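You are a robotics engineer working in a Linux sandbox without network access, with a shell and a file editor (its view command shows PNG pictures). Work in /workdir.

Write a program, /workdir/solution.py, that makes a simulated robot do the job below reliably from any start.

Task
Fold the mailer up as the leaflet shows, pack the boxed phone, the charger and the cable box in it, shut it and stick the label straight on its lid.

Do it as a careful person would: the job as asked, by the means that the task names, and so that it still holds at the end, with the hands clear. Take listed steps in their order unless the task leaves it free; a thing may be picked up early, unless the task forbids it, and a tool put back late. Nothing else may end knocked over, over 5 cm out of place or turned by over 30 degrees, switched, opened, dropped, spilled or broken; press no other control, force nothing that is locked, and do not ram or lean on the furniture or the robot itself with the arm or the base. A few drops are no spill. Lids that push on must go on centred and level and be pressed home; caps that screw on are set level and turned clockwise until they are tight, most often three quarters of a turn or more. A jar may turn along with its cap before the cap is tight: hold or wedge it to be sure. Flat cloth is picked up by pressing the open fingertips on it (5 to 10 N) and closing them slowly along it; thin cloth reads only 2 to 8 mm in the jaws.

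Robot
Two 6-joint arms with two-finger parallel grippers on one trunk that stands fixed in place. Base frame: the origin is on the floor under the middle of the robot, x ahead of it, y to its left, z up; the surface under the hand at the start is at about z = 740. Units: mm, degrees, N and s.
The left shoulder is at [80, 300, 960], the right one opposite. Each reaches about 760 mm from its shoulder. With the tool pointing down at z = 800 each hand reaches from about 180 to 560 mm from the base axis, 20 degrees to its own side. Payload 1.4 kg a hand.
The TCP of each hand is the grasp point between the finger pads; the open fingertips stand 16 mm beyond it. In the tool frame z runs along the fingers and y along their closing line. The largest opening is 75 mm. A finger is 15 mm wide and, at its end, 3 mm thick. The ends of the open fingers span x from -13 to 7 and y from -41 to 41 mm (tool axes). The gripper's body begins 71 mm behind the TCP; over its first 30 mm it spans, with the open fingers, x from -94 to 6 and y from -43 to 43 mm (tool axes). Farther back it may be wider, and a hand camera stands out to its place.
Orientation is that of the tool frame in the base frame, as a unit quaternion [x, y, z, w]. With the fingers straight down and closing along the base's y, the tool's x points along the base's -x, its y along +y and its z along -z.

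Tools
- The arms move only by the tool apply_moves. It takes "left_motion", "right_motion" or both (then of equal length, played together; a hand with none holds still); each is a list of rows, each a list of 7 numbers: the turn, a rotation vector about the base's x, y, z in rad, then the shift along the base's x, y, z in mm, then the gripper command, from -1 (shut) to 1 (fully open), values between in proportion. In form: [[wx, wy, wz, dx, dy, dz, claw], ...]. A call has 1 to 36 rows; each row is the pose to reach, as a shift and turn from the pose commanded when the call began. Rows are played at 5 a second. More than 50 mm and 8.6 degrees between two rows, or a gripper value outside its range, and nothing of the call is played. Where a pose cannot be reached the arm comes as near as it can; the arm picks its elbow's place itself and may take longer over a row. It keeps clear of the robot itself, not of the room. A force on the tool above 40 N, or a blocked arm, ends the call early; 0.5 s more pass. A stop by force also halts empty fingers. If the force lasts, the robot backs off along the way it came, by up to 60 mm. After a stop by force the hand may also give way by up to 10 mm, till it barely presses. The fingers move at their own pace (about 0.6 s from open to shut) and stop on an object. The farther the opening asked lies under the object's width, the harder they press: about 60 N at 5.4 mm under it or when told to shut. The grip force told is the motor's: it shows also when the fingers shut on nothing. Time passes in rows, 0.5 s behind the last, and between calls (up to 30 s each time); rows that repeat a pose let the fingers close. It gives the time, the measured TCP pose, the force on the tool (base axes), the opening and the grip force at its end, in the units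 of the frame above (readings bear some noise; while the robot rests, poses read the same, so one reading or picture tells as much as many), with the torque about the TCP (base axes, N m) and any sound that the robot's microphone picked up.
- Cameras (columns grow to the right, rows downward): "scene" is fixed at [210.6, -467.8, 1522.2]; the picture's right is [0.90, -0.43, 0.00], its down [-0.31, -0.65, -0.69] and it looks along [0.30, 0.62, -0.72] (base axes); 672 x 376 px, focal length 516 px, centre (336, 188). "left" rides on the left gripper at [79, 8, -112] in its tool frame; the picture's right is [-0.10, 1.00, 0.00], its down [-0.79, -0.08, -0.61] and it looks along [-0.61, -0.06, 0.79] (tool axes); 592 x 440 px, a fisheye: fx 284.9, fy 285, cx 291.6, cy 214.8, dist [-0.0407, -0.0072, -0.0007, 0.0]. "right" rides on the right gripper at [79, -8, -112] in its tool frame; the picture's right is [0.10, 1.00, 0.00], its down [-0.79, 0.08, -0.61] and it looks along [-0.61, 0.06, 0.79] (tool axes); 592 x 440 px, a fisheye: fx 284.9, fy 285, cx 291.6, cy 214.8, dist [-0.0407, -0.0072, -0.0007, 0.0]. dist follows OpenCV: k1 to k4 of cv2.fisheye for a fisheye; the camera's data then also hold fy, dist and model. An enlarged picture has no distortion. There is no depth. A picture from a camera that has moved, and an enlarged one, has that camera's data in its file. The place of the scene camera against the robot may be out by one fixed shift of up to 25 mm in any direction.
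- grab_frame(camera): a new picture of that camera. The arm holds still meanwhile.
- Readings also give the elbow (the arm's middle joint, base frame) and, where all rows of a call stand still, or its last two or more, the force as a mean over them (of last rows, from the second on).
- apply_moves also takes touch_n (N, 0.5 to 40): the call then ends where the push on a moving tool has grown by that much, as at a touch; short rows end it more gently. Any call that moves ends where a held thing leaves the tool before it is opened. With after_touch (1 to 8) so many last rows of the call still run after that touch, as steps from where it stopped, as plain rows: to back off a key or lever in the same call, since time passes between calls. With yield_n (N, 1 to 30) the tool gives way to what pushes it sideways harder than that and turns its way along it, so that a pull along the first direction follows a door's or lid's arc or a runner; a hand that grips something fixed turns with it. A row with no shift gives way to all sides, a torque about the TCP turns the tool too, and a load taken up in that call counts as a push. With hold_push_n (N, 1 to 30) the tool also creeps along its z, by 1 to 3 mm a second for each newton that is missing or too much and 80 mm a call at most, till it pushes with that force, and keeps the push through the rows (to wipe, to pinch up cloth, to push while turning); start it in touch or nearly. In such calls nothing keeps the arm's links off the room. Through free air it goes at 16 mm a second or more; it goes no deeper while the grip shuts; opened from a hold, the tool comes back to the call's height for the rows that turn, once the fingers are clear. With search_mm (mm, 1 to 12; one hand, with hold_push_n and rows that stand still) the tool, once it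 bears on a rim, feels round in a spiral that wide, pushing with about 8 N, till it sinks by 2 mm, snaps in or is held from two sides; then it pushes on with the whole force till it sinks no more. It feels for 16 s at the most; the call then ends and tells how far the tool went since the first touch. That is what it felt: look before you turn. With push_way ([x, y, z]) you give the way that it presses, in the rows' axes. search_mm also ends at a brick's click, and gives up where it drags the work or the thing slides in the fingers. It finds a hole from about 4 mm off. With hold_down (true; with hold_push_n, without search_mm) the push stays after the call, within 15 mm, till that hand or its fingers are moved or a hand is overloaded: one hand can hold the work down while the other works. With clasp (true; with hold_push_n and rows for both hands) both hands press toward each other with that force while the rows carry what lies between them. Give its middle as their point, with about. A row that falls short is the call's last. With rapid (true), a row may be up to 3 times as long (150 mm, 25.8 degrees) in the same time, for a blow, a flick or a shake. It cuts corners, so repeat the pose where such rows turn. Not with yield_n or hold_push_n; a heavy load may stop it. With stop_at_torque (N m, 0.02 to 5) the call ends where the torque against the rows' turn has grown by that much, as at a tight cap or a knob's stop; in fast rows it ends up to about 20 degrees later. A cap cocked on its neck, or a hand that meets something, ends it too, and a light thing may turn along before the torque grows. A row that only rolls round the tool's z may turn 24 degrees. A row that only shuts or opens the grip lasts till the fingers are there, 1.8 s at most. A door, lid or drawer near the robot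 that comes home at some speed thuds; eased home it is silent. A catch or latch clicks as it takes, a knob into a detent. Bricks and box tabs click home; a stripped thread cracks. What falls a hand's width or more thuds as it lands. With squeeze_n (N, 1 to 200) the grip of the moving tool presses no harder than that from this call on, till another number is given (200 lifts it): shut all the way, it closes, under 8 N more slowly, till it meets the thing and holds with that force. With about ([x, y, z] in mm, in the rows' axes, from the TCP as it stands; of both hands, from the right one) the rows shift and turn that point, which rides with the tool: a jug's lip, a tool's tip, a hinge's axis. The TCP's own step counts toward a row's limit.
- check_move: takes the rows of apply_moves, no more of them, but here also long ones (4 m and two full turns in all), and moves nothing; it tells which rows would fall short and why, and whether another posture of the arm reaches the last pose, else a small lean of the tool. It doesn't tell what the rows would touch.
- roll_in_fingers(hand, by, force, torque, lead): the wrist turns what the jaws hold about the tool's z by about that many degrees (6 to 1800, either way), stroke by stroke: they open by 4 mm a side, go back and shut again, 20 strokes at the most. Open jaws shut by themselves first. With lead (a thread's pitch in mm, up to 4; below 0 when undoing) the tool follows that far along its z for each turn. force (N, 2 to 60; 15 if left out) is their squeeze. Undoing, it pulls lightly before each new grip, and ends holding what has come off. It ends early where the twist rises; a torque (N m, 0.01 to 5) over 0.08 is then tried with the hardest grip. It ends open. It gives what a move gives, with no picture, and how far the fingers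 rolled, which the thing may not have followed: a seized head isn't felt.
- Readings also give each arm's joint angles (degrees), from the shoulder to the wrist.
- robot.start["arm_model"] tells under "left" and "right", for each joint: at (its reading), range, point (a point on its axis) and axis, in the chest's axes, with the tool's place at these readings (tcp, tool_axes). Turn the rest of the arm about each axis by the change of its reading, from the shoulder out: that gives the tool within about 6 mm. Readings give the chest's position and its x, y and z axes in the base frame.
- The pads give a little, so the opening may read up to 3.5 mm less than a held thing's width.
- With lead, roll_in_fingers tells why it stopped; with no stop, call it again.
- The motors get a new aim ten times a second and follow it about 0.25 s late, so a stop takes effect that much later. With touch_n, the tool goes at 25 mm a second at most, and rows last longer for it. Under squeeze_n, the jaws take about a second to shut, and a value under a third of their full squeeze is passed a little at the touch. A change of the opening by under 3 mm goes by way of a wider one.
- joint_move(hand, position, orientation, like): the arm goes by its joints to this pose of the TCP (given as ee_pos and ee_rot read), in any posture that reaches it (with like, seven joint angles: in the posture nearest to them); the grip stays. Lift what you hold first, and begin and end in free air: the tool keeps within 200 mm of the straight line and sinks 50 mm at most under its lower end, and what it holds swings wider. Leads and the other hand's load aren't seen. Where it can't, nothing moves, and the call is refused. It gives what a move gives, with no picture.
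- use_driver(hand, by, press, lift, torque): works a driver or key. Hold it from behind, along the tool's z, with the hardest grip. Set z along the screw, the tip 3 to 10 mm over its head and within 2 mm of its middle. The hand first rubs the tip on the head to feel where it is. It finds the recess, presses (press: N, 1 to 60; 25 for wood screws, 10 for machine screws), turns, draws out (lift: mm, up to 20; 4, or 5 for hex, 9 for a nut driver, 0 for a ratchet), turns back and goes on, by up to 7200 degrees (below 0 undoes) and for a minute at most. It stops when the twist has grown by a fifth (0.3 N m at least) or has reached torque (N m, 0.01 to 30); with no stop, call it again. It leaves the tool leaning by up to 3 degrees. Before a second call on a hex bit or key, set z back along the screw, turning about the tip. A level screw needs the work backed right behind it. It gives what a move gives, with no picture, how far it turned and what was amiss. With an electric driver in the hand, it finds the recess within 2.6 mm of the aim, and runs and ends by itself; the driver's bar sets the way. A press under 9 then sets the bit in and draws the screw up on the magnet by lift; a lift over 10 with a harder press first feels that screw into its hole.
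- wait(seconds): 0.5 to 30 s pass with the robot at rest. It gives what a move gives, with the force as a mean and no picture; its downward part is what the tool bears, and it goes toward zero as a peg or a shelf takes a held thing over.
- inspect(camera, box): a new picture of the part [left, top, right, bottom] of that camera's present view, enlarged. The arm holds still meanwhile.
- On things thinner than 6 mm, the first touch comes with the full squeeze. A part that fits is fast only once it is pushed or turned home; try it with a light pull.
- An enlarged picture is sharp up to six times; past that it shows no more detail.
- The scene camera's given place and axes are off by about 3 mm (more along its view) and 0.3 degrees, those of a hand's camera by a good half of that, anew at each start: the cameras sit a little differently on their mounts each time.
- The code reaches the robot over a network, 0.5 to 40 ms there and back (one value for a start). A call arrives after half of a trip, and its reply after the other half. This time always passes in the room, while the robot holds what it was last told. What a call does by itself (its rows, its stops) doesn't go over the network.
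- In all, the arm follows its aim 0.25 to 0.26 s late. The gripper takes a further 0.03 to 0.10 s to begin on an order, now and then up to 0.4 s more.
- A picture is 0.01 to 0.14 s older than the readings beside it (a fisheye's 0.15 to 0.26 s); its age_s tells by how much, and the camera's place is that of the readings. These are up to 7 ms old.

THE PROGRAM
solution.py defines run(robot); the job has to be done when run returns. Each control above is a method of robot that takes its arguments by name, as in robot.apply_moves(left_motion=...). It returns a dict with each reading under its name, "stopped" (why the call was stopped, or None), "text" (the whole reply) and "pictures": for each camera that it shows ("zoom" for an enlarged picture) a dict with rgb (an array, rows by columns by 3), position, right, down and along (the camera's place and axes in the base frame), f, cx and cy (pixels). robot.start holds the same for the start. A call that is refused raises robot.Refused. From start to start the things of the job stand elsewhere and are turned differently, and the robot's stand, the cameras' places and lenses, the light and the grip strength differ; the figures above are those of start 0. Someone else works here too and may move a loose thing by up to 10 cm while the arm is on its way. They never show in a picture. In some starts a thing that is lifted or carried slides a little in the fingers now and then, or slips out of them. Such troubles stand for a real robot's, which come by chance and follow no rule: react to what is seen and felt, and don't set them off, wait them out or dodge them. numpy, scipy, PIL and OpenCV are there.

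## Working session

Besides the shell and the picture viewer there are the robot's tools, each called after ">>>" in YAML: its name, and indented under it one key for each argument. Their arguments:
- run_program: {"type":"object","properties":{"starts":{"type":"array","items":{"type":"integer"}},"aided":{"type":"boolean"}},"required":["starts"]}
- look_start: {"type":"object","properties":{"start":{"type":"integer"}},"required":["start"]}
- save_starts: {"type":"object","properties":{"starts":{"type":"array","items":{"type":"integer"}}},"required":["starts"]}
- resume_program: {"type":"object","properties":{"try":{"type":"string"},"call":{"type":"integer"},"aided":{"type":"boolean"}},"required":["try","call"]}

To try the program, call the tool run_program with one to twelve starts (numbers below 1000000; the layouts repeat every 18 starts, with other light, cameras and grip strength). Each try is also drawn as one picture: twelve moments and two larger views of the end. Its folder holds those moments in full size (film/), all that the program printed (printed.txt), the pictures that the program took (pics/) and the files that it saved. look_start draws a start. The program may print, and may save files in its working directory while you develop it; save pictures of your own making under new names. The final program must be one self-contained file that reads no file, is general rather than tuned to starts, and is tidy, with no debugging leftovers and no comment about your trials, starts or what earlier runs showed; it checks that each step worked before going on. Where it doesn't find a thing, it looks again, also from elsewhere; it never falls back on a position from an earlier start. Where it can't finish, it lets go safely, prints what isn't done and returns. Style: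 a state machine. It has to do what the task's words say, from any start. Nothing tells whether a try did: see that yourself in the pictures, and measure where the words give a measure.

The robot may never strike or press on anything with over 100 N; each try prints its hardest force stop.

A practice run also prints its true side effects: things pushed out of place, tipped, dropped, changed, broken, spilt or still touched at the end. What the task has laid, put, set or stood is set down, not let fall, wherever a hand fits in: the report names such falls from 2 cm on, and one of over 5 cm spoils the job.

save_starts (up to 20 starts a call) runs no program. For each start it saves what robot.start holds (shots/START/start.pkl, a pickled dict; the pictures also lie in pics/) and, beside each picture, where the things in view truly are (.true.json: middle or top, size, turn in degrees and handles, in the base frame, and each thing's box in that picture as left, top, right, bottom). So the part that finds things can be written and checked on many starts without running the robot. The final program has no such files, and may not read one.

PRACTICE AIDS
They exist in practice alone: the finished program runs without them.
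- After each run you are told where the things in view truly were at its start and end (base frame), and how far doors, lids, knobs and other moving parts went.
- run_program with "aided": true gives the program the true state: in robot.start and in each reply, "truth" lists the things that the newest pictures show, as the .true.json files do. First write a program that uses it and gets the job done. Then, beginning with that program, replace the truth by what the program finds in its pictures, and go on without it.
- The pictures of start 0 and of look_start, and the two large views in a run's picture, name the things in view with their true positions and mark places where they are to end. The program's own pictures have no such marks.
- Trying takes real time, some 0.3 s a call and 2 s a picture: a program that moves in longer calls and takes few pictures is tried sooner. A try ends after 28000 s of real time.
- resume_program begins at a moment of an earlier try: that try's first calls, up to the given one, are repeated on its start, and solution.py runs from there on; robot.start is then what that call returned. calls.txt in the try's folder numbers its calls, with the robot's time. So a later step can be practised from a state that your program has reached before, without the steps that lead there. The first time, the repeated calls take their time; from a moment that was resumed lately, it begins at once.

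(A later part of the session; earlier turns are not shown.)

```bash
cd /workdir; cat src/h_pack.py src/i_shut.py src/j_label.py src/k_move.py
```

```text
# ---------------------------------------------------------------- packing

# Where the foot of each of the goods is to stand in the mailer, long side along u.
BERTHS = {"phone": (0, 4, 1.5), "cable box": (25, 4, 21.5), "charger": (-44, 4, 21.5)}


class Packer(Hands):
    """The handgrips that put the goods into the mailer."""

    def packing_way(self, name):
        size, foot = 2 * HALF_SIZE[name], BERTHS[name]

        def build(flip, lean, about):
            G = self.rig.boxes[name][0]
            P = self.world.mailer @ pose(vec(*foot) + UP * size[2] / 2, yaw_turn(90 if about > 0 else -90))
            R = axes(-leaning(vec(0, 1, 0), lean, UP, 0), (flip, 0, 0))
            L = on_toe(vec(0, -6 * np.tan(np.radians(lean)), 4 - size[2] / 2), R)
            wide, loose = min(size[0] + 30, 75), size[0] + 9
            take, put = Stop(G @ L, wide, touch=(name,)), Stop(P @ L, size[0], touch=("base", *GOODS))
            return (lean / 20) ** 2, [shifted(take, 60 * UP), take, shifted(take, 85 * UP, size[0]), shifted(put, 70 * UP), put,
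                                      shifted(put, 0, loose), shifted(put, 70 * UP, loose)]
        return self.best_way(build, [(-50, 50), (-1, 1)], count=40)

    def take(self, way, name):
        rig, hand, arm = self.rig, way.hand, self.rig.arms[way.hand]
        above, take, lifted = way.build()[:3]
        rig.go(hand, [shifted(take, 8 * UP)], 110)
        rig.go(hand, [take], 40)
        rig.follow({hand: [shifted(take, 0, 0)]}, 5, squeeze_n=40)
        G, half = rig.boxes[name]
        arm.load = inverse(take.T) @ G, half
        rig.go(hand, [shifted(lifted, 0, 0)], 110)

    def put(self, way, name):
        rig, hand, arm = self.rig, way.hand, self.rig.arms[way.hand]
        put, loose, clear = way.build()[4:]
        rig.go(hand, [shifted(put, 45 * UP, 0)], 80)
        rig.settle(hand, 1.5, 2)
        rig.go(hand, [shifted(put, 6 * UP, 0)], 70)
        rig.go(hand, [shifted(put, -2 * UP, 0)], 15)
        rig.boxes[name], arm.load = (put.T @ arm.load[0], arm.load[1]), None
        rig.follow({hand: [shifted(loose, -2 * UP)]}, 3, squeeze_n=200)
        rig.go(hand, [clear], 110)

    def set_down(self, hand):
        """Lower what a hand holds straight down, till it bears on something, and let it go."""
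        rig, arm = self.rig, self.rig.arms[hand]
        now = Stop(self.world.tool(hand))
        height = apply(now.T @ arm.load[0], CORNERS * arm.load[1])[:, 2].min() - self.world.table
        with contextlib.suppress(Trouble):
            rig.go(hand, [shifted(now, -height * UP)], 25, touch_n=8)
        arm.load, now = None, Stop(self.world.tool(hand), min(arm.opening + 12, 75))
        rig.go(hand, [now, shifted(now, 80 * UP)], 80, squeeze_n=200)

# ---------------------------------------------------------------- shutting

class Closer(Folder):
    """The handgrips that fold the lid's wings and flap and shut the mailer."""

    def clamp_plan(self, bend=None):
        """What holds the open lid by its flap. With bend, it goes on to fold the flap so far, the lid leaning back."""
        world = self.world

        def build(flip, u, lean):
            def stop(lid, flap, grip=0):
                shape = {"lid": lid, "flap": flap}
                frames = world.frames(**shape)
                T = frames["flap"] @ tip_at(vec(u, 246, 0), axes((np.tan(np.radians(lean)), -1, 0), flip * UP))
                (crease, axis), moment = hinge_line(frames, "flap"), crease_moment("flap", 0, flap)
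                force, arm = frames["lid"][:3, :3] @ vec(0, -6, -moment / 100), crease - apply(T, TIP)
                return Stop(T, grip, force, shape, ("lid", "flap"), axis * moment + cross(arm - axis * (arm @ axis), force))
            shut = stop(-12, 102 - world.angles["back"])
            round_it = Stop(shut.T, 70, touch=shut.touch)
            stops = [shifted(round_it, 55), round_it, shut]
            if bend:
                loose = stop(-15, crease_rest(bend) + 4)
                loose = Stop(loose.T, 30, shape=loose.shape, touch=loose.touch)
                stops += [stop(*step) for step in ((-20, 40), (-25, 62), (-25, 84), (-25, bend))] + [loose, shifted(loose, 60)]
            return (u / 40) ** 2 + (lean / 30) ** 2, stops
        return build, [(-45, 45), (-42, 42)]

    def bend(self, way, seconds):
        rig, hand = self.rig, way.hand
        *stops, loose, clear = way.build()[3:]
        rig.make_room(hand, stops)
        rig.go(hand, stops, 60)
        self.pause(seconds)
        rig.go(hand, [shifted(stops[-2], 0), shifted(loose, 0, 0), loose, clear], 90)
        rig.busy.discard(hand)
        self.holding = None
        for name, angle in loose.shape.items():
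            self.world.expect(name, angle, 8)

    def wing_plan(self, end):
        s = SIGN[end]
        return self.push_plan("wing" + end, "wing" + end, ((134.8 * s, 170), (134.8 * s, 198)), 143, 16)

    # Tucking in: the angle of the lid from the table behind, the flap's, and the hand's lean toward the front.
    TUCK = [(90, 70, 0), (107, 78, 0), (122, 90, 0), (133, 106, 5), (143, 119, 19), (152, 121, 28), (160, 116, 30)]

    def tuck_plan(self):
        """What shuts the lid: one fingertip draws it down by the flap till the other comes to lie on it; the two bend
        the flap between them and guide it in behind the front wall, and the second presses the lid home."""
        world = self.world

        def build(flip, u, high, low):
            M, wall, stops = world.mailer, world.angles["back"], []

            def orientation(lid, lean):
                aside = np.interp(lid, (95, 135), (high, low))
                return turn(M[:3, 0] * lean) @ axes(-leaning(M[:3, 0], aside, UP, 0), flip * M[:3, 1])

            def stop(lid, flap, lean):
                shape = {"back": max(wall, 88), "lid": lid - max(wall, 88), "flap": flap} if stops else {}
                frames, R = world.frames(**shape), orientation(lid, lean)
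                p, normal = apply(frames["flap"], (u, 259, -HALF_CARD)), frames["lid"][:3, 2]
                grip = (apply(frames["lid"], (u, 200, -HALF_CARD)) - p) @ normal / (flip * R[:, 1] @ normal) if lid > 120 else 44
                press = np.interp(lid, (60, 120), (1, 3)) * -UP + np.interp(lid, (115, 145), (0, 3.5)) * M[:3, 1]
                return Stop(on_toe(p, R, -flip * grip / 2), grip, press, shape, ("lid", "flap", "front"))

            def on_lid(lid, flap, v, force):
                shape = {"back": 90, "lid": lid - 90, "flap": flap}
                T = on_toe(apply(world.frames(**shape)["lid"], (u, v, -HALF_CARD)), orientation(lid, 0), flip * 30)
                return Stop(T, 60, -force * UP, shape, ("lid", "flap", "front"))
            for step in [(wall + world.angles["lid"], world.angles["flap"], 0)] + self.TUCK:
                stops.append(stop(*step))
            stops += [on_lid(165, 100, 198, 3), on_lid(172, 95, 202, 4), on_lid(181, 90, 205, 8)]
            return (u / 30) ** 2 + (high / 40) ** 2 + (low / 15) ** 2, [shifted(stops[0], 45), shifted(stops[0], 10)] + stops + [shifted(stops[-1], 70)]
        return build, [(-30, 30), (-45, 45), (-35, 35)]

    def backstop_way(self, work):
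        """A way to stand shut fingers on the table behind the mailer, in line with the push of a way of work."""
        M = self.world.mailer
        line, shape = apply(inverse(M), apply(work.stops[-5].T, TIP))[0], work.stops[0].shape

        def build(flip, u, aside, behind, roll):
            M = self.world.mailer
            R = axes(-leaning(M[:3, 0], aside, M[:3, 1], behind), flip * polar(roll))
            down = Stop(on_toe(apply(M, (line + u, 61, -HALF_CARD)), R), 0, -self.HOLD_FORCE * UP, shape, ("back", "base"))
            low = apply(inverse(M) @ down.T, GRIPPER_AT[:16])
            cost = shortfall((low[TIPS:, 1] - 0.06 * low[TIPS:, 2]).min() - low[:TIPS, 1].min(), -2, 2)
            down.T[:3, 3] += M[:3, 1] * (55 - low[:TIPS, 1].min())
            behind_it = shifted(down, 17 * M[:3, 1] + 8 * UP)
            return cost + (u / 12) ** 2, [shifted(behind_it, 70), behind_it, down]
        return self.best_way(build, [(-20, 20), (-58, 58), (0, 35), (-90, 90)], [OTHER[work.hand]],
                             lambda way: self.crowding(work, way), 120)

    def back_up(self, way):
        above, behind, down = way.build()
        self.rig.travel(way.hand, [above, behind, down])
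        self.rig.go(way.hand, [behind], 90)
        self.land(way.hand, down)
        self.grasped(way.hand)

    def draw_lid(self, way):
        """Draw the lid forward and keep it there, which leaves room behind the mailer."""
        above, ready, *stops = way.build()[:5]
        self.rig.go(way.hand, [ready, shifted(stops[0], 0)] + stops[1:], 60)
        for name, angle in stops[-1].shape.items():
            self.world.expect(name, angle, 8)
        self.rig.busy.add(way.hand)

    def tuck(self, way):
        rig, hand = self.rig, way.hand
        *stops, clear = way.build()[5:]
        self.steer(hand, stops[:-3], 8)
        rig.go(hand, stops[-3:], 40)
        self.pause(6)
        rig.go(hand, [shifted(stops[-1], 0), shifted(stops[-1], 15 * UP)], 20)
        rig.go(hand, [clear], 90)
        rig.busy.discard(hand)
        for name, angle in clear.shape.items():
            self.world.expect(name, angle, 4)

# ---------------------------------------------------------------- the label

LABEL = vec(30, 42, 0)                              # half size
LABEL_PLACE = 20.0                                  # its middle on the lid, along u


class Labeller(Hands):
    """The handgrips that take the label from its feeder and stick it on."""

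    DEPTH = 13.0

    def on_label(self, L, flip, slant, bend, shift=(0, 0, 0), grip=0, touch=()):
        """The stop that pinches the near end of a label at L, bent up by an angle, with the fingers slanted across it."""
        B = L[:3, :3] @ turn((-bend, 0, 0))
        tip = vec(-8 * np.sin(np.radians(slant)), self.DEPTH - LABEL[1], 0) + shift
        return Stop(tip_at(apply(L, tip), B @ axes(polar(90 - slant), flip * UP)), grip, touch=touch)

    def place(self, end):
        """Where the label is to lie, its near end toward the front (end 1) or the back."""
        lid = apply(inverse(self.world.mailer), apply(self.world.frames()["lid"], (0, 172, -HALF_CARD)))
        return self.world.mailer @ pose(vec(LABEL_PLACE, 1, lid[2]), yaw_turn(90 - 90 * end))

    def laying_way(self, hand, flip, slant):
        def build(end, bend):
            P, sine = self.place(end), np.sin(np.radians(bend))
            first = vec(0, 71 * (1 - np.cos(np.radians(bend + 5))), 71 * sine + 6)
            steps = [first + 25 * UP, first, first * (0, 0.35, 0.55), vec(0, 0.5, 4 + 6 * sine)]
            stops = [self.on_label(P, flip, slant, bend, shift, touch=("lid", "flap")) for shift in steps]
            return ((bend - 15) / 14) ** 2, stops + [shifted(stops[-1], 50, 20)]
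        return self.best_way(build, [(8, 55)], [hand], count=8)

    def taking_way(self, hands=HANDS):
        """A way to peel the label off its feeder, with a grip that also serves to lay it on the lid."""
        laying = {}

        def build(flip, slant, bend):
            L, slant = self.rig.boxes["label"][0], 15 * round(slant / 15)
            steps = [(bend, (0, 0, 0)), (max(bend, 35), (0, 8, 20)), (max(bend, 45), (0, 24, 55)), (max(bend, 40), (0, 20, 85))]
            shut, *peeled = [self.on_label(L, flip, slant, *step, touch=("label", "feeder")) for step in steps]
            shut.key = flip, slant
            return (slant / 60) ** 2 + ((bend - 20) / 25) ** 2, [shifted(shut, 45, 32), shifted(shut, 0, 32), shut] + peeled

        def beside(way):
            key = way.hand, *way.stops[2].key
            if way.cost < PROHIBITIVE and key not in laying:
                laying[key] = self.laying_way(*key)
            return laying[key].cost if key in laying else PROHIBITIVE
        way = self.best_way(build, [(-80, 80), (0, 55)], hands, beside, 30)
        way.cost += beside(way)
        way.then = laying.get((way.hand, *way.stops[2].key))
        return way

    def take(self, way):
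        rig, hand, arm = self.rig, way.hand, self.rig.arms[way.hand]
        ready, round_it, shut, *peeled = way.build()
        rig.go(hand, [round_it], 50)
        rig.settle(hand, 1.5, 2)
        rig.follow({hand: [shut]}, 5, squeeze_n=200)
        rig.go(hand, peeled, 25)
        del rig.boxes["label"]

    def pressing_way(self, places, hands, beside=None, grip=0):
        """A way to press fingertips on the label at places in its own frame."""
        def build(flip, a, b, roll):
            P = self.place(1)
            R = axes(-leaning(P[:3, 0], a, P[:3, 1], b), flip * P[:3, :3] @ polar(roll))
            stops = []
            for place in places:
                down = Stop(on_toe(apply(P, (*place, 0)), R), grip, -6 * UP, touch=("lid", "flap", "wingL", "wingR"))
                stops += [shifted(down, 12 * UP), down, shifted(down, 12 * UP)]
            return (a * a + b * b) / 1600, [shifted(stops[0], 50)] + stops
        return self.best_way(build, [(-45, 45), (-20, 20), (-90, 90)], hands, beside, 40)

    def lay(self, way, press):
        """Lower the label onto the lid, far end first. The other hand holds that end down while the fingers leave."""
        rig, hand = self.rig, way.hand
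        above, *lowering, clear = way.build()
        rig.go(hand, [above], 60)
        rig.settle(hand, 1.5, 2)
        rig.go(hand, lowering, 20)
        high, over, down, lifted = press.build()
        rig.go(press.hand, [over], 80)
        self.land(press.hand, down)
        rig.follow({hand: [shifted(lowering[-1], 0, 8)]}, 4)
        rig.go(hand, [shifted(lowering[-1], 25, 10)], 10)
        rig.go(hand, [clear], 40)
        rig.busy.discard(hand)
        rig.go(press.hand, [lifted, high], 60)

    def smooth(self):
        """Press the label on all over, from the end that is stuck already."""
        way = self.pressing_way([(x, y) for y in (31, 10, -10, -31) for x in (-15, 15)], HANDS)
        if way.cost >= PROHIBITIVE:
            raise Trouble("the label cannot be pressed on")
        self.rig.travel(way.hand, way.stops)
        self.rig.go(way.hand, [sunk(stop, stop.press) if stop.press.any() else stop for stop in way.stops[1:]] + [shifted(way.stops[-1], 50)], 50)

# ---------------------------------------------------------------- finding room for the work

EARS = [name for name in NAMES if "ear" in name]


class Mover(Hands):
    """Slides the mailer over the table, to where the next piece of work can be reached and has room."""

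    STEPS = vec(10, 15, 15)                                 # between the places that are tried: yaw, x, y
    PRESS = 8.0

    def __init__(self, rig, eyes):
        super().__init__(rig)
        self.eyes = eyes

    def distances(self, names):
        """A map of how far the things named are from what slides over the table."""
        gaps = [np.full(TABLE_GRID.shape[:2], 999.0)]
        for G, half in (self.rig.boxes[name] for name in names if name in self.rig.boxes):
            gaps += [box_distance(apply(inverse(G), TABLE_GRID + (self.world.table + z) * UP), 0, half) for z in (10, 40, 75)]
        return np.min(gaps, 0).astype(np.float32)

    def hindrance(self, places, loose, room):
        """For each of the places, how much harder it is to pass than bare table, and what it lacks of room for the hands
        at the points room. The loose goods can be pushed aside, if it must be."""
        world, (near, left) = self.world, self.eyes.table_edges
        hard = np.min([self.distances(("feeder", "label", "leaflet"))] + [gaps for _, gaps in self.rig.clutter], 0)
        soft = self.distances(loose)
        frames = panel_frames(np.eye(4), world.angles)
        rim = np.concatenate([apply(frames[name], EDGE_AT[(EDGE_PANEL == k) & (EDGE_ACROSS != SLOT)][::4]) for k, name in enumerate(NAMES)])
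        turns, shifts = about(2, places[:, 0]).astype(np.float32), np.insert(places[:, None, 1:], 2, 0, -1).astype(np.float32)
        P, beside = (np.float32(points) @ turns.transpose(0, 2, 1) + shifts for points in (rim, room))
        low = rim[:, 2] < 30
        from_hard, from_soft = on_map(hard, P).min(1), on_map(soft, P[:, low]).min(1)
        overhang = np.maximum(near - P[:, low, 0].min(1), P[:, low, 1].max(1) - left)
        footing = np.minimum(np.minimum(places[:, 1], P[..., 0].mean(1)) - near, left - places[:, 2] - 60)
        crossbar = (P[..., 0] - np.where(rim[:, 2] > 50, 170, 105)).min(1)
        passing = 12 * ramp(from_hard, 28, 4) ** 2 + 20 * np.maximum(4 - from_hard, 0) + 5 * ramp(from_soft, 14, 2) + 0.3 * np.maximum(-from_soft, 0)
        passing += ramp(overhang, 20, 120) + 200 * ramp(footing, 45, 15) ** 2 + 200 * ramp(crossbar, 15, -10) ** 2
        return passing, 12 * ramp(on_map(hard, beside).min(1), 40, -10) + 4 * ramp(on_map(soft, beside).min(1), 25, 0)

    def routes(self, unfit, loose, room):
        """Ways over the table, the best first, to places that differ. unfit(yaw, x, y) tells how ill places suit the work."""
        here = self.world.place
        lines = [here[k] + step * np.arange(np.ceil((low - here[k]) / step), (high - here[k]) / step)
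                 for k, (step, low, high) in enumerate(zip(self.STEPS, (here[0] - 180, min(215, here[1]), min(-225, here[2])),
                                                           (here[0] + 179, max(570, here[1] + 1), max(225, here[2] + 1))))]
        places = np.stack(np.meshgrid(*lines, indexing="ij"), -1)
        index, places = np.arange(places[..., 0].size).reshape(places.shape[:3]), places.reshape(-1, 3)
        passing, lack = self.hindrance(places, loose, room)
        links = []
        for step in list(itertools.product((-1, 0, 1), repeat=3))[14:]:
            inner = tuple(slice(max(-s, 0), n - max(s, 0)) for s, n in zip(step[1:], index.shape[1:]))
            a, b = (grid[(slice(None), *inner)].ravel() for grid in (index, np.roll(index, np.negative(step), (0, 1, 2))))
            links.append((a, b, np.linalg.norm(step * vec(0.2, 0.12, 0.12)) * (1 + (passing[a] + passing[b]) / 2)))
        a, b, length = map(np.concatenate, zip(*links))
        start = np.argmin(np.abs(places - here).sum(1))
        effort, before = csgraph.dijkstra(csr_matrix((length, (a, b)), (len(places),) * 2), False, start, True)
        cost = effort + passing + lack + unfit(wrap(places[:, 0]), *places[:, 1:].T) + 2.5 * (effort > 0)
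        while cost.min() < 250:
            path = [np.argmin(cost)]
            while path[-1] != start:
                path.append(before[path[-1]])
            route = places[path[::-1]]
            route[:, 0] = np.unwrap(route[:, 0], period=360)
            yield route
            off = places - route[-1]
            cost[np.hypot(wrap(off[:, 0]) / 25, np.linalg.norm(off[:, 1:], axis=1) / (40 if len(route) > 1 else 10)) < 1] = np.inf

    def along(self, route, L, grip, touch):
        """The stops of a grip L, given in the mailer's frame, along a route."""
        places = [self.world.place, *route[2:-1:2], route[-1]]
        return [Stop(standing(place, self.world.table + HALF_CARD) @ L, grip, shape={"place": tuple(place)}, touch=touch) for place in places]

    def carrying_way(self, route):
        """A way to take the mailer along a route, pinched by its front wall or by the flap of its raised lid."""
        world = self.world
        handles = [handle for handle in (("front", -92, 1), ("flap", 258, -1)) if world.frames()[handle[0]][2, 1] * handle[2] < -0.75]

        def build(flip, which, u, lean):
            name, v, inward = handles[min(int(which), len(handles) - 1)]
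            L = inverse(world.mailer) @ world.frames()[name] @ tip_at(vec(u, v, 0), axes((np.tan(np.radians(lean)), inward, 0), flip * UP))
            stops = self.along(route, L, 0, (name, "lid") if name == "flap" else (name,))
            cost = (u / 45) ** 2 + (lean / 30) ** 2 + 3 * (name == "front" and abs(u) < 20)
            return cost, [shifted(stops[0], 45, 36), *stops, shifted(stops[-1], 45, 36)]
        return self.best_way(build, [(0, len(handles)), (-50, 50), (-40, 40)], count=30) if handles else None

    def dragging_way(self, route):
        """A way to drag the flat blank along a route, by open fingertips pressed on an ear. On a larger panel the table
        would keep it from turning. The fingers lead by what they slip."""
        world = self.world
        route = route[0] + (route - route[0]) * (1.15, 1, 1)

        def build(flip, which, roll, lean):
            name = EARS[min(int(which), 3)]
            centre = (PANELS[name]["poly"].min(0) + PANELS[name]["poly"].max(0)) / 2
            width = 42 / np.abs(polar(roll)).max()
            L = on_toe(vec(*centre, HALF_CARD), yaw_turn(roll) @ turn((0, lean, 0)) @ axes(-UP, (0, flip, 0)))
            stops = self.along(route, L, width, [name for name in NAMES if world.frames()[name][2, 2] > 0.99])
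            tips = np.array([apply(stop.T, TIP) for stop in stops])
            cost = (lean / 25) ** 2 + (60 - width) / 10 + 4 * ramp(np.linalg.norm(tips[-1] - tips[0]) / (abs(route[-1, 0] - route[0, 0]) + 1), 1.5, 0.3)
            cost += shortfall(np.minimum(tips[:, 0] - self.eyes.table_edges[0], self.eyes.table_edges[1] - tips[:, 1]), 12, 40)
            return cost, [shifted(stops[0], 55), *stops, shifted(stops[-1], 55)]
        return self.best_way(build, [(0, 4), (-90, 90), (-35, 35)], count=40)

    def slide(self, route):
        """Take the mailer along as much of a route as one grip can."""
        rig, world = self.rig, self.world
        route = route[:14]
        while (way := self.carrying_way(route) or self.dragging_way(route)).cost >= 40:
            if len(route) <= 2:
                raise Trouble("the mailer cannot be slid from where it is")
            route = route[:max(2, 2 * len(route) // 3)]
        rig.travel(way.hand, way.stops)
        self.eyes.track([rig.view(way.hand)])
        above, first, *stops, clear = way.build()
        down = -self.PRESS * UP
        if first.grip:
            self.land(way.hand, Stop(first.T, first.grip, down))
            leads = [(b.T[:3, 3] - a.T[:3, 3]) / max(gap(a.T, b.T)[0], 0.7 * gap(a.T, b.T)[1]) for a, b in zip([first] + stops, stops)]
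            rig.go(way.hand, [sunk(shifted(stop, 6 * lead), down + 0.45 * self.PRESS * lead) for stop, lead in zip(stops, leads)], 60, 2)
            reached = Stop(world.tool(way.hand), first.grip)
            rig.go(way.hand, [Stop(reached.T, first.grip, down / 2), shifted(reached, 10 * UP)], 40)
        else:
            rig.go(way.hand, [shifted(first, 0, above.grip)], 80)
            rig.follow({way.hand: [first]}, 5)
            rig.go(way.hand, stops, 90)
            rig.follow({way.hand: [shifted(stops[-1], 0, clear.grip)]}, 3)
        rig.go(way.hand, [clear], 100)
        world.x[30:33] = route[-1]
        self.eyes.review((5, 15))
```

```bash
cd /workdir; cat src/d_world.py src/f_eyes.py
```

```text
# ---------------------------------------------------------------- what the pictures tell

class View:
    """A picture with the maps that edges are looked for in."""

    def __init__(self, camera, pic, hands, balls, q=None, way=None):
        self.camera, self.raw, self.q, self.way = camera, pic, q, way
        self.hands, self.balls = hands, balls
        self.rest = np.zeros(6)
        self.colour = cv2.GaussianBlur(pic["rgb"].astype(np.float32), (0, 0), 0.7)
        r, g, b = self.colour.transpose(2, 0, 1)
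        total = r + g + b + 25
        hue = (g - b) / np.maximum(r - b, 4)
        card = (np.clip(((r - b) / total - 0.03) / 0.05, 0, 1) * np.clip((hue - 0.4) / 0.08, 0, 1)
                * np.clip((0.95 - hue) / 0.1, 0, 1) * np.clip((total - 110) / 40, 0, 1))
        warmth = (r - b) / 110 / np.sqrt(np.maximum(cv2.blur(total, (9, 9)), 100) / 400)
        self.maps = np.dstack([np.sqrt(total / 400), warmth, card, self.unmasked()]).astype(np.float32)

    def unmasked(self):
        pic = self.raw
        mask = np.zeros(pic["rgb"].shape[:2], np.uint8)
        for T, opening in self.hands:
            for hull in gripper_hulls(opening):
                P = apply(T, hull)
                P = np.concatenate([p + (P - p) * f for p in P for f in (0.25, 0.5, 1)])
                P = P[(P - pic["position"]) @ pic["along"] > 5]
                if len(P) > 3:
                    cv2.fillConvexPoly(mask, cv2.convexHull(np.clip(project(P, pic), -3000, 3000).astype(np.int32)), 1)
        for centre, radius in self.balls:
            sight = unit(centre - pic["position"])
            across = unit(cross(sight, pic["down"]))
            P = centre + radius * np.array([across * c + cross(sight, across) * s for c, s, _ in map(polar, range(0, 360, 30))])
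            if sight @ pic["along"] > 0.3:
                cv2.fillConvexPoly(mask, cv2.convexHull(np.clip(project(P, pic), -3000, 3000).astype(np.int32)), 1)
        free = 1 - cv2.dilate(mask, np.ones((7, 7), np.uint8))
        free[:2] = free[-2:] = free[:, :2] = free[:, -2:] = 0
        if "dist" in pic:
            y, x = np.mgrid[:free.shape[0], :free.shape[1]]
            free[np.hypot(x - pic["cx"], y - pic["cy"]) > 0.98 * pic["f"]] = 0
        return free

    def sample(self, px):
        grid = px.astype(np.float32).reshape(-1, px.shape[-2], 2)
        return cv2.remap(self.maps, grid[..., 0], grid[..., 1], cv2.INTER_LINEAR).reshape(*px.shape[:-1], 4)

    def tip_mark(self, T):
        """How far, in the frame T of its shut gripper, the camera sits from its given place, by the fingertip's outline."""
        depth = np.arange(2, 22, 1.5)
        sides = [np.column_stack([np.full(len(depth), 6.5), s * (1.7 + 0.155 * depth), 16 - depth]) for s in (1, -1)]
        end = np.array([(6.5, y, 14.4) for y in (-0.6, -0.3, 0, 0.3, 0.6)])
        outward = np.concatenate([np.tile((0, s, 0), (len(depth), 1)) for s in (1, -1)] + [np.tile((0.5, 0, 0.9), (5, 1))])
        camera = apply(inverse(T), self.raw["position"])
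        up = unit(cross(vec(0, 1, 0), TIP - camera))
        shifts = np.array([(0, y, 0) + up * h for y in np.arange(-4, 4.1, 0.2) for h in np.arange(-4, 4.1, 0.25)])
        colours = []
        for s in (1, -1):
            P = np.concatenate([*sides, end]) + 0.8 * s * outward - shifts[:, None]
            px = project(apply(T, P.reshape(-1, 3)), self.raw).astype(np.float32).reshape(len(shifts), -1, 2)
            colours.append(cv2.remap(self.colour, px[..., 0], px[..., 1], cv2.INTER_LINEAR))
        body = project(apply(T, [(6.5, y, -14) for y in (-3, 3)]), self.raw).astype(int)
        grey = self.colour[body[:, 1], body[:, 0]].mean(0)
        contrast = np.linalg.norm(colours[0] - grey, axis=-1) - np.linalg.norm(colours[1] - grey, axis=-1)
        score = contrast[:, :-5].mean(1) + 0.5 * contrast[:, -5:].mean(1)
        return shifts[np.argmax(score)] if contrast[np.argmax(score), -5:].mean() > 30 else None

    def edge_strength(self, pic, Q, X, kind, reach):
        """Across each edge point: offsets in pixels, the strength of an edge there, usable or not, pixels per mm."""
        p = project(Q, pic)
        n = 2 * (project(Q + 0.5 * X, pic) - p)
        scale = np.linalg.norm(n, axis=1) + 1e-9
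        t = np.arange(-reach - 4, reach + 4.01, 0.5)
        m = self.sample(p[:, None] + (n / scale[:, None])[:, None] * t[None, :, None])
        count = len(t) - 16

        def at(d, channel):
            return m[:, 8 + d:8 + d + count, channel]
        light, warm, beyond = at(-2, 0) - at(2, 0), at(-2, 1) - at(2, 1), at(8, 2)
        free = np.minimum(np.minimum(at(-6, 3), at(6, 3)), at(0, 3)) > 0.99
        outline = (np.maximum(warm, 0) + 0.5 * np.maximum(light, 0) + 0.3 * np.maximum(-light, 0) * (1 - beyond)) * (1 - 0.6 * beyond)
        strength = np.where(kind[:, None] == AGAINST_ROOM, outline, 1.5 * np.hypot(light, 0.5 * warm))
        return t[8:8 + count], strength * (0.1 + 0.9 * at(-6, 2)) * free, free[:, count // 2], scale


class World:
    """Kalman filter over the arms' joint offsets (a lasting part and one that changes with the posture),
    the scene camera's mount, the mailer's place and its hinge angles."""

    OFFSET = {"left": slice(0, 6), "right": slice(12, 18)}
    LOCAL = {"left": slice(6, 12), "right": slice(18, 24)}
    SCENE = slice(24, 30)
    MAILER = slice(30, 34)                                  # yaw, x, y, height of the table
    HINGE = {name: 34 + k for k, name in enumerate(HINGES)}
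    SIZE = 34 + len(HINGES)
    LOCAL_SIGMA = vec(0.15, 0.17, 0.22, 0.4, 0.4, 0.4)
    HAND_SCATTER = vec(0.1, 0.1, 0.1, 0.3, 0.3, 0.3)        # of a hand's camera about its calibrated pose

    def __init__(self, arms):
        self.arms, self.shapes = arms, {}
        self.x = np.zeros(self.SIZE)
        self.x[33] = 740.0
        self.tip_marks = {hand: [] for hand in HANDS}       # shifts of a hand's camera on its mount, one a picture
        arm = [0.8, 0.8, 1.2, 2.5, 2.5, 2.5, *self.LOCAL_SIGMA]
        self.P = np.diag(vec(*arm, *arm, 0.3, 0.3, 0.3, 14, 14, 14, 5, 20, 20, 1, *[0.05] * len(HINGES)) ** 2)

    @property
    def table(self):
        return self.x[33]

    @property
    def place(self):
        return self.x[30:33].copy()

    @property
    def mailer(self):
        return standing(self.place, self.table + HALF_CARD)

    @property
    def angles(self):
        return {name: self.x[k] for name, k in self.HINGE.items()}

    def frames(self, place=None, **changed):
        """The panels' poses, if need be at another place or with other hinge angles."""
        key = self.x.tobytes(), place, tuple(sorted(changed.items()))
        if key not in self.shapes:
            if len(self.shapes) > 300:
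                self.shapes.clear()
            self.shapes[key] = panel_frames(standing(place or self.place, self.table + HALF_CARD), {**self.angles, **changed})
        return self.shapes[key]

    def doubt(self, name):
        return np.sqrt(self.P[self.HINGE[name], self.HINGE[name]])

    def reset(self, k, value, sigma):
        self.x[k] = value
        self.P[k, :] = self.P[:, k] = 0
        self.P[k, k] = sigma ** 2

    def expect(self, name, angle, sigma):
        self.reset(self.HINGE[name], angle, sigma)

    def loosen(self, turn_sigma, shift_sigma):
        """The mailer may have moved by about this much."""
        self.P[[30, 31, 32], [30, 31, 32]] += vec(turn_sigma, shift_sigma, shift_sigma) ** 2

    def offset(self, hand):
        return self.x[self.OFFSET[hand]] + self.x[self.LOCAL[hand]]

    def drift(self, hand, degrees):
        """An arm's joints have moved so far: what was known of its local offsets fades."""
        local, kept = self.LOCAL[hand], np.exp(-degrees / 70 - 0.03)
        self.x[local] *= kept
        self.P[local, :] *= kept
        self.P[:, local] *= kept
        self.P[local, local] += np.diag((1 - kept ** 2) * self.LOCAL_SIGMA ** 2)

    def true_joints(self, hand, q, way):
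        return q + self.offset(hand) - LASH * way

    def tool(self, hand):
        arm = self.arms[hand]
        return self.correction(hand, arm.q, arm.way) @ arm.reading

    def correction(self, hand, q, way):
        arm = self.arms[hand]
        return arm.forward(self.true_joints(hand, q, way)) @ inverse(arm.forward(q))

    def placed(self, view):
        """The picture with its camera's best known place, the point it turns about, and how the state moves it."""
        J = np.zeros((6, self.SIZE))
        if view.camera == "scene":
            J[:, self.SCENE] = np.eye(6)
            return moved(view.raw, twist(self.x[self.SCENE], view.raw["position"])), view.raw["position"], J
        arm, q = self.arms[view.camera], self.true_joints(view.camera, view.q, view.way)
        T = arm.forward(q)
        mount = np.median(self.tip_marks[view.camera] or [np.zeros(3)], 0)
        J[:, self.OFFSET[view.camera]] = J[:, self.LOCAL[view.camera]] = arm.jacobian(q, T[:3, 3])
        return moved(view.raw, twist(view.rest, T[:3, 3]) @ T @ pose(mount) @ inverse(arm.forward(view.q))), T[:3, 3], J

    def pic(self, view):
        return self.placed(view)[0]

    def support(self, views, frames, panels=None, reach=1.5):
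        """How well the pictures show the edges of these panels: above 0 for each point with an edge, below without."""
        total = 0.0
        for view in views:
            pic = self.pic(view)
            _, Q, X, kind = visible_edges(frames, pic["position"], panels)
            if len(Q):
                _, strength, free, _ = view.edge_strength(pic, Q, X, kind, reach)
                full = np.where(kind == AGAINST_ROOM, 0.3, 0.15)
                total += ((np.minimum(strength.max(1) / full, 1) - 0.35) * np.where(kind == AGAINST_ROOM, 1, 0.6) * free).sum()
        return total

    def scan(self, views, name, low, high, step=3.0, panels=None):
        """Set a hinge to the angle within low..high that the pictures support best."""
        tried = np.arange(low, high + 0.1, step)
        panels = PANELS[name]["carries"] if panels is None else panels
        scores = [self.support(views, self.frames(**{name: a}), panels, 2.0) for a in tried]
        best = int(np.argmax(scores))
        if scores[best] > 1.5:
            self.expect(name, tried[best], 2 * step)
        return scores[best]

    def aim(self, view, span):
        """Turn a picture's camera by up to span degrees so that the mailer's outline comes to lie on the card's."""
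        pic, centre, _ = self.placed(view)
        _, Q, X, kind = visible_edges(self.frames(), pic["position"])
        Q, X = Q[kind == AGAINST_ROOM][::2], X[kind == AGAINST_ROOM][::2]
        if len(Q) < 10:
            return
        for step, extent in ((1.0, span), (0.4, 1.0)):
            pic = self.pic(view)
            grid = np.arange(-extent, extent + 0.01, step)
            tried = np.array([pic["right"] * a + pic["down"] * b + pic["along"] * c
                              for a in grid for b in grid for c in (-extent / 2, 0, extent / 2)])
            width = np.linalg.norm(Q - pic["position"], axis=1)[:, None] * np.radians(step) * 1.2
            turns = Rotation.from_rotvec(-np.radians(tried)).as_matrix()
            P = np.einsum("kij,nj->kni", turns, np.concatenate([Q - X * width, Q + X * width]) - centre) + centre
            m = view.sample(project(P.reshape(-1, 3), pic).reshape(len(tried), -1, 2))
            within, beyond = m[:, :len(Q)], m[:, len(Q):]
            score = ((within[..., 2] - beyond[..., 2]) * within[..., 3] * beyond[..., 3]).sum(1)
            view.rest[:3] += tried[np.argmax(score - 0.02 * len(Q) * (np.linalg.norm(tried, axis=1) / span) ** 2)]

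    def edge_equations(self, views, reach):
        """For each usable edge point: how the unknowns move it, its offset from the edge found, its weight, its panel."""
        frames, parts = self.frames(), []
        for i, view in enumerate(views):
            pic, centre, by_state = self.placed(view)
            panel, Q, X, kind = visible_edges(frames, pic["position"])
            if not len(Q):
                continue
            t, strength, free, scale = view.edge_strength(pic, Q, X, kind, reach)
            peak = np.zeros(strength.shape, bool)
            peak[:, 1:-1] = (strength[:, 1:-1] >= strength[:, :-2]) & (strength[:, 1:-1] > strength[:, 2:])
            score = np.minimum(strength, 0.5) * peak * np.exp(-0.72 * (t / reach) ** 2)
            rows, j = np.arange(len(Q)), np.clip(score.argmax(1), 1, len(t) - 2)
            before, at, after = strength[rows, j - 1], strength[rows, j], strength[rows, j + 1]
            offset = t[j] + 0.25 * np.clip((before - after) / np.minimum(before - 2 * at + after, -1e-6), -1, 1)
            weight = np.clip((score[rows, j] > 0) * (at - 0.03) / 0.15, 0, 1) * np.where(kind == AGAINST_ROOM, 1, 0.35)
            G = X * scale[:, None]
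            by_camera = -np.hstack([np.radians(cross(Q - centre, G)), G])
            J = np.zeros((len(Q), self.SIZE + 6 * len(views)))
            J[:, :self.SIZE] = by_camera @ by_state
            J[:, self.SIZE + 6 * i:self.SIZE + 6 * i + 6] = by_camera
            J[:, self.MAILER] = np.column_stack([np.radians(cross(Q - frames["base"][:3, 3], G)[:, 2]), G])
            for name, k in self.HINGE.items():
                carried, F = np.isin(panel, PANELS[name]["carries"]), frames[name]
                swing = cross(F[:3, :3] @ PANELS[name]["axis"], Q[carried] - apply(F, PANELS[name]["hinge"]))
                J[carried, k] = np.radians((swing * G[carried]).sum(1))
            parts.append((J[free], offset[free], weight[free], panel[free]))
        return [np.concatenate(part) for part in zip(*parts)]

    def fit(self, views, reaches=(8, 5, 3, 2, 2), scatter=1.0):
        """Update the state from the mailer's edges in the views. Returns the edge points found and looked for, by panel."""
        sigma = np.concatenate([self.HAND_SCATTER * (scatter if v.camera != "scene" else 1e-3) for v in views])
        size = self.SIZE + len(sigma)
        prior = np.zeros((size, size))
        prior[:self.SIZE, :self.SIZE] = np.linalg.inv(self.P)
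        prior[self.SIZE:, self.SIZE:] = np.diag(sigma ** -2.0)
        mean = np.concatenate([self.x, np.zeros(len(sigma))])
        found = sought = np.zeros(len(NAMES), int)
        A = prior
        for reach in reaches:
            equations = self.edge_equations(views, reach)
            if not equations:
                break
            J, offset, weight, panel = equations
            x = np.concatenate([self.x] + [v.rest for v in views])
            step = np.zeros(size)
            for width in (0.7 * reach, 0.4 * reach, 0.3 * reach, max(0.6, 0.2 * reach)):
                W = weight / (1 + ((offset - J @ step) / width) ** 2) / (1.2 + 0.3 * width) ** 2
                A = J.T @ (J * W[:, None]) + prior
                step = np.linalg.solve(A, J.T @ (W * offset) - prior @ (x - mean))
            x += step
            self.x = x[:self.SIZE]
            for view, rest in zip(views, x[self.SIZE:].reshape(-1, 6)):
< truncated lines 278-297 >
...t = unit(target - eye)
    return tip_at(eye, axes(sight, cross(sight, vec(*up))) @ axes(CLEAR_SIGHT, (0, 1, 0)).T, LENS)


def ramp(x, low, high):
    return np.clip((x - low) / (high - low), 0, 1)


def tinted(name, red, blue, light):
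    """How well pixels fit a thing, by the logarithms of their redness, blueness and brightness against the table's."""
    if name == "table":
        return ramp(np.hypot(red, blue), 0.14, 0.09) * ramp(light, 0.6, 0.4)
    if name == "phone":
        return ramp(blue - 0.3 * red, 0.08, 0.3)
    if name == "cable box":
        return ramp(red + blue, -0.25, -0.65) * ramp(red, 0.05, -0.05) * ramp(light, -0.15, 0.15)
    if name == "charger":
        return ramp(red, 0.53, 0.68) * ramp(blue, -0.35, -0.5)
    neutral = ramp(np.hypot(red - 0.16, blue + 0.19), 0.2, 0.12)
    return neutral * (ramp(light, 0.4, 0.85) if name == "label" else ramp(light, 0.45, 0.3))


def match(values, outline, place, levels):
    """Move a place (yaw, x, y), in ever finer steps, to where values(P) falls most from within outline(place) to
    beyond it. levels give the step and span of the shift and of the turn. Returns the place, that fall and the share
    of the outline that is in sight."""
    for step, span, turn_step, turn_span in levels:
        grid = np.arange(-span, span + 0.01, step)
        shifts = np.stack(np.meshgrid(grid, grid, [0.0]), -1).reshape(-1, 1, 3)
        found = []
        for yaw in place[0] + np.arange(-turn_span, turn_span + 0.01, turn_step):
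            Q, X = outline(yaw, *place[1:])
            fall = values(Q - max(step, 1.5) * X + shifts) - values(Q + max(step, 1.5) * X + shifts)
            k = np.argmax(np.nansum(fall, 1))
            found.append((np.nansum(fall[k]) / len(Q), np.isfinite(fall[k]).mean(), vec(yaw, *(place[1:] + shifts[k, 0, :2]))))
        score, seen, place = max(found, key=lambda item: item[0])
    return place, score, seen


def box_outline(half, foot, eye):
    """The outline that a box standing at the height foot shows from eye."""
    X = np.repeat(vec((1, 0, 0), (0, 1, 0), (-1, 0, 0), (0, -1, 0)), 8, 0)
    Q = (X + cross(UP, X) * np.tile(np.linspace(-0.85, 0.85, 8), 4)[:, None]) * half

    def outline(yaw, x, y):
        R = yaw_turn(yaw)
        P, out = Q @ R.T + (x, y, foot), X @ R.T
        return P + np.outer(((eye - P) * out).sum(1) < 0, 2 * half[2] * UP), out
    return outline


class Eyes:
    """Finds the mailer and the things round it, and follows the mailer's shape."""

    # Where the left hand's camera goes to look round, and what it looks at; the right hand mirrors it.
    LOOKOUTS = [((230, 170, 1120), (400, 90, 740)), ((290, 280, 1100), (520, 300, 740)), ((250, 290, 1080), (300, 300, 740))]

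    def __init__(self, rig):
        self.rig, self.world = rig, rig.world
        self.table_colour = {}
        self.table_edges = None                             # x of the near one, y of the left one

    def reader(self, view, name):
        """What tells for points how well a view shows a thing's colour there; nan where they are hidden."""
        colour, shown = view.colour + 3, view.maps[..., 3] > 0
        if name == "mailer":
            image = view.maps[..., 2]
        else:
            r, g, b = colour.transpose(2, 0, 1)
            table = shown & (b > 1.25 * r) & (b > 1.08 * g) & (b < 1.9 * r) & (b > 35)
            if table.mean() > 0.08 or view.camera not in self.table_colour:
                self.table_colour[view.camera] = np.median(colour[table if table.any() else shown], 0)
            r, g, b = np.log(colour / self.table_colour[view.camera]).transpose(2, 0, 1)
            image = tinted(name, r - g, b - g, g)
            if name in HALF_SIZE:
                image = cv2.morphologyEx(image, cv2.MORPH_CLOSE, np.ones((5, 5), np.uint8))
        pic, image = self.world.pic(view), np.where(shown, image, np.nan).astype(np.float32)

        def values(P):
            px = project(P.reshape(-1, 3), pic).astype(np.float32).reshape(*P.shape[:2], 2)
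            return cv2.remap(image, px[..., 0], px[..., 1], cv2.INTER_LINEAR, borderValue=np.nan)
        return values

    def look_round(self, aside=0.0):
        """Pictures of the whole table, from places that lie up to so many millimetres from the usual ones."""
        rig, views = self.rig, []
        for eye, target in self.LOOKOUTS:
            eye = eye + aside * rig.rng.uniform((-0.3, -0.3, -1), (1, 1, 0))
            stops = {hand: [Stop(looking(eye * (1, SIDE[hand], 1), vec(*target) * (1, SIDE[hand], 1)))] for hand in HANDS}
            if views:
                rig.move(220, **stops)
            else:
                for hand in sorted(HANDS, key=lambda hand: SIDE[hand] * self.world.tool(hand)[1, 3]):
                    rig.travel(hand, stops[hand])
            views += [rig.view(hand) for hand in HANDS]
        return views + [rig.view("scene")]

    def seek_mailer(self, view, place, span, turn_span):
        """Where a view shows the mailer, in the shape that it has, within these spans of a place; how clearly."""
        world, eye = self.world, self.world.pic(view)["position"]
        shape = panel_frames(np.eye(4), world.angles)

        def outline(*place):
            M = standing(place, world.table + HALF_CARD)
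            _, Q, X, kind = visible_edges({name: M @ F for name, F in shape.items()}, eye)
            pick = np.flatnonzero(kind == AGAINST_ROOM)
            pick = pick[np.linspace(0, len(pick) - 1, 70).astype(int)]
            return Q[pick], X[pick]
        levels = [(16, span, 8, turn_span), (6, 18, 3, 6), (2.5, 5, 1, 2)]
        return match(self.reader(view, "mailer"), outline, place, levels)[:2]

    def find_blank(self, views):
        """Find the flat blank in the pictures of a look round, and set the cameras right by it."""
        world, (*by_hand, scene) = self.world, views[:2] + views[-1:]
        found = [self.seek_mailer(view, vec(0, 400, 0), 224, 176) for view in (scene, *by_hand)]
        world.x[30:33], clearness = max(found, key=lambda item: item[1] + 0.1 * (item is found[0]))
        if clearness < 0.3:
            raise Trouble("the blank is not to be seen")
        for view in by_hand:
            world.aim(view, 10)
        world.fit(by_hand, (12, 8, 5, 3, 2, 2))
        self.calibrate()
        world.x[27:29] += (world.place - self.seek_mailer(scene, world.place, 48, 8)[0])[1:]
        found, sought = world.fit([scene])
        if found.sum() < 0.5 * sought.sum() + 30:
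            raise Trouble("the pictures do not agree on the blank")
        for view in views[:-1]:
            view.rest[:] = 0
            world.aim(view, 2)

    def calibrate(self):
        """Look at the blank from close by, in postures like those of the work."""
        centre = np.clip(apply(self.world.mailer, (0, 30, 0)) + (10, 0, 0), (300, -40, 0), (440, 60, 0))
        for tilt, roll, at in ((25, 50, (0, 120, 870)), (20, -40, (-40, 115, 860)), (30, 0, (20, 95, 850))):
            self.rig.move(200, **{hand: [Stop(pose(centre + vec(*at) * (1, s, 1), yaw_turn(-35 * s) @ turn((0, -tilt, 0)) @ yaw_turn(roll * s) @ DOWN))]
                                  for hand, s in SIDE.items()})
            views = [self.rig.view(hand) for hand in HANDS]
            for view in views:
                self.world.aim(view, 3)
            self.world.fit(views)

    def spot(self, views, name, foot, near=(480, 0), radius=620):
        """The pose of one of the goods or of the label, lying at the height foot within radius of near; None if no view shows it."""
        half, found = HALF_SIZE[name], []
        grid = TABLE_GRID + (foot + half[2]) * UP
        for view in views:
            values, eye = self.reader(view, name), self.world.pic(view)["position"]
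            image = np.nan_to_num(values(grid)) * (np.linalg.norm(grid[..., :2] - near, axis=-1) < radius + half[1])
            image *= np.linalg.norm((grid - eye)[..., :2], axis=-1) < 1.6 * (eye[2] - foot)
            _, _, stats, middles = cv2.connectedComponentsWithStats((image > 0.5).astype(np.uint8))
            for area, middle in zip(stats[1:, 4] * CELL ** 2 / (4 * half[0] * half[1]), middles[1:]):
                if 0.3 < area < 2.4:
                    start = vec(0, *(grid[0, 0, :2] + CELL * middle[::-1]))
                    levels = [(4, 24, 10, 90), (1.5, 4.5, 3, 9), (0.5, 1.5, 0.75, 2.25)]
                    place, fall, seen = match(values, box_outline(half, foot, eye), start, levels)
                    if seen > 0.5 and fall > 0.3 * seen:
                        found.append((fall * (1.5 - np.linalg.norm(eye - vec(*place[1:], foot)) / 2000), place))
        return standing(max(found, key=lambda item: item[0])[1], foot + half[2]) if found else None

    def find_good(self, views, name, **where):
        G = self.spot(views, name, self.world.table, **where)
        if G is not None:
            self.rig.boxes[name] = G, HALF_SIZE[name]
        return G is not None

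    def find_label(self, views, **where):
        """Find the label, and its feeder under the end that is stuck on."""
        L = self.spot(views, "label", self.world.table + 2 * HALF_SIZE["feeder"][2], **where)
        if L is None:
            return False
        beside = np.array([[(x, s * y, 0) for x in (-45, 45) for y in (40, 60, 80)] for s in (1, -1)])
        dark = np.nansum([self.reader(view, "feeder")(apply(L, beside)) for view in views], (0, 2))
        L = L @ pose((0, 0, 0), yaw_turn(180 * (dark[1] > dark[0])))
        self.rig.boxes["label"] = L, HALF_SIZE["label"] + UP
        self.rig.boxes["feeder"] = L @ pose((0, 41, -HALF_SIZE["feeder"][2])), HALF_SIZE["feeder"]
        return True

    def find_room(self, views):
        """Find the table's edges, the leaflet and whatever else stands about, by where the views show the bare table."""
        boxes, table = self.rig.boxes, self.world.table
        readers = [self.reader(view, "table") for view in views]

        def bare(height):
            shown = [cv2.erode((np.nan_to_num(values(TABLE_GRID + (table + height) * UP)) > 0.5).astype(np.uint8), np.ones((2, 2), np.uint8))
                     for values in readers]
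            return np.max(shown, 0)
        blank = np.zeros(TABLE_GRID.shape[:2], np.uint8)
        for name, F in self.world.frames().items():
            cv2.fillPoly(blank, [cells(apply(F, np.insert(PANELS[name]["poly"], 2, 0, 1))).round().astype(np.int32)], 1)
        _, parts, stats, _ = cv2.connectedComponentsWithStats(bare(0) | cv2.dilate(blank, np.ones((3, 3), np.uint8)))
        taken = (parts != 1 + np.argmax(stats[1:, 4])).astype(np.float32)
        x, y = TABLE_GRID[..., 0], TABLE_GRID[..., 1]
        self.table_edges = x[np.argmax(taken[:, 70:170].mean(1) < 0.6), 0], y[0, np.flatnonzero(taken[40:120].mean(0) < 0.6)[-1]]

        def foot(yaw, x, y):
            Q = np.array([(0, v, 0) for v in range(-190, 191, 20)] + [(u, v, 0) for u in (15, 35, 55) for v in (-205, 205)], float)
            return apply(standing((yaw, x, y), 0), Q), np.where(Q[:, :1] == 0, (-1, 0, 0), np.sign(Q) * (0, 1, 0)) @ yaw_turn(yaw).T
        place = match(lambda P: on_map(taken, P), foot, vec(0, 690, 0), [(12, 168, 4, 28), (5, 15, 1.5, 4.5)])[0]
        boxes["leaflet"] = standing(place, table) @ pose((0, 0, 0), turn((0, -50, 0))) @ pose((190, 0, -30)), vec(190, 210, 30)
        unknown = (x > self.table_edges[0] + 15) & (y < self.table_edges[1] - 15) & (x < min(place[1], 700))
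        unknown &= cv2.dilate(blank, np.ones((9, 9), np.uint8)) == 0
        for G, half in boxes.values():
            unknown &= box_distance(apply(inverse(G), TABLE_GRID + (table + 10) * UP), 0, half) > 28
        self.rig.clutter = []
        for height, top in ((0, 50), (60, 135)):
            unknown &= bare(height) == 0
            solid = cv2.morphologyEx(unknown.astype(np.uint8), cv2.MORPH_OPEN, np.ones((3, 3), np.uint8))
            self.rig.clutter.append((table + top, np.minimum(CELL * cv2.distanceTransform(1 - solid, cv2.DIST_L2, 5), 999)))

    def track(self, views, moved=(1, 3), **ranges):
        """Bring the mailer's place and shape up to date from views. It may have turned and shifted by about moved, and the
        hinges named lie within their ranges. If the views do not fit then, it is sought farther away."""
        world = self.world
        x, P = world.x.copy(), world.P.copy()
        for span, turn_span in ((0, 0), (32, 8), (112, 40), (208, 176)):
            if span < min(3 * moved[1] - 20, 100):
                continue
            world.x, world.P = x.copy(), P.copy()
            for view in views:
                view.rest[:] = 0
            if span:
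                world.x[30:33] = max((self.seek_mailer(view, world.place, span, turn_span) for view in views), key=lambda item: item[1])[0]
            world.loosen(*((2, 6) if span else moved))
            for name in HINGES:
                world.P[World.HINGE[name], World.HINGE[name]] += 1.5 ** 2 * (abs(world.angles[name]) > 5)
            if ranges:
                for name, (low, high) in ranges.items():
                    world.expect(name, np.clip(world.angles[name], low, high), (high - low) / 3)
                for name, (low, high) in ranges.items():
                    world.scan(views, name, low, high)
            found, sought = world.fit(views)
            if found.sum() > 0.55 * sought.sum():
                return
        world.x, world.P = x, P
        raise Trouble("the mailer is not where or as it should be")

    def lookout(self, target, hands=HANDS, distance=290.0):
        """The picture of a hand, with shut fingers, that has gone to where its camera has a good view of a point."""
        rig, clouds, found = self.rig, {}, []
        for hand in hands:
            other, now = rig.posture(OTHER[hand]), self.world.tool(hand)

            def cost(x, hand=hand, other=other, now=now):
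                eye = target + distance * unit(vec(x[0], x[1] * SIDE[hand], 1))
                stop = Stop(looking(eye, target, polar(180 + x[2] * SIDE[hand])))
                rated, posture = rig.rate(hand, [stop], clouds)
                rated += shortfall(posture.from_arm(other), 25, 60) * (1 if OTHER[hand] in rig.busy else 0.03) + gap(now, stop.T)[0] / 100
                return rated + ((x[0] + 0.4) / 0.3) ** 2 + ((x[1] - 0.6) / 0.3) ** 2 + (x[2] / 50) ** 2, (hand, stop)
            found.append(search(cost, [(-1.1, 0.3), (-0.4, 1.2), (-80, 40)], rig.rng, 24)[:2])
        rated, (hand, stop) = min(found, key=lambda item: item[0])
        if rated >= PROHIBITIVE:
            raise Trouble("there is no place to look from")
        rig.travel(hand, [stop])
        return rig.view(hand)

    def review(self, moved=(3, 10), hands=HANDS, **ranges):
        """Look at the whole mailer with a hand's camera and the scene camera."""
        target = apply(self.world.mailer, (0, 70, 40))
        self.track([self.lookout(target, hands), self.rig.close_up(target, 190)], moved, **ranges)
```

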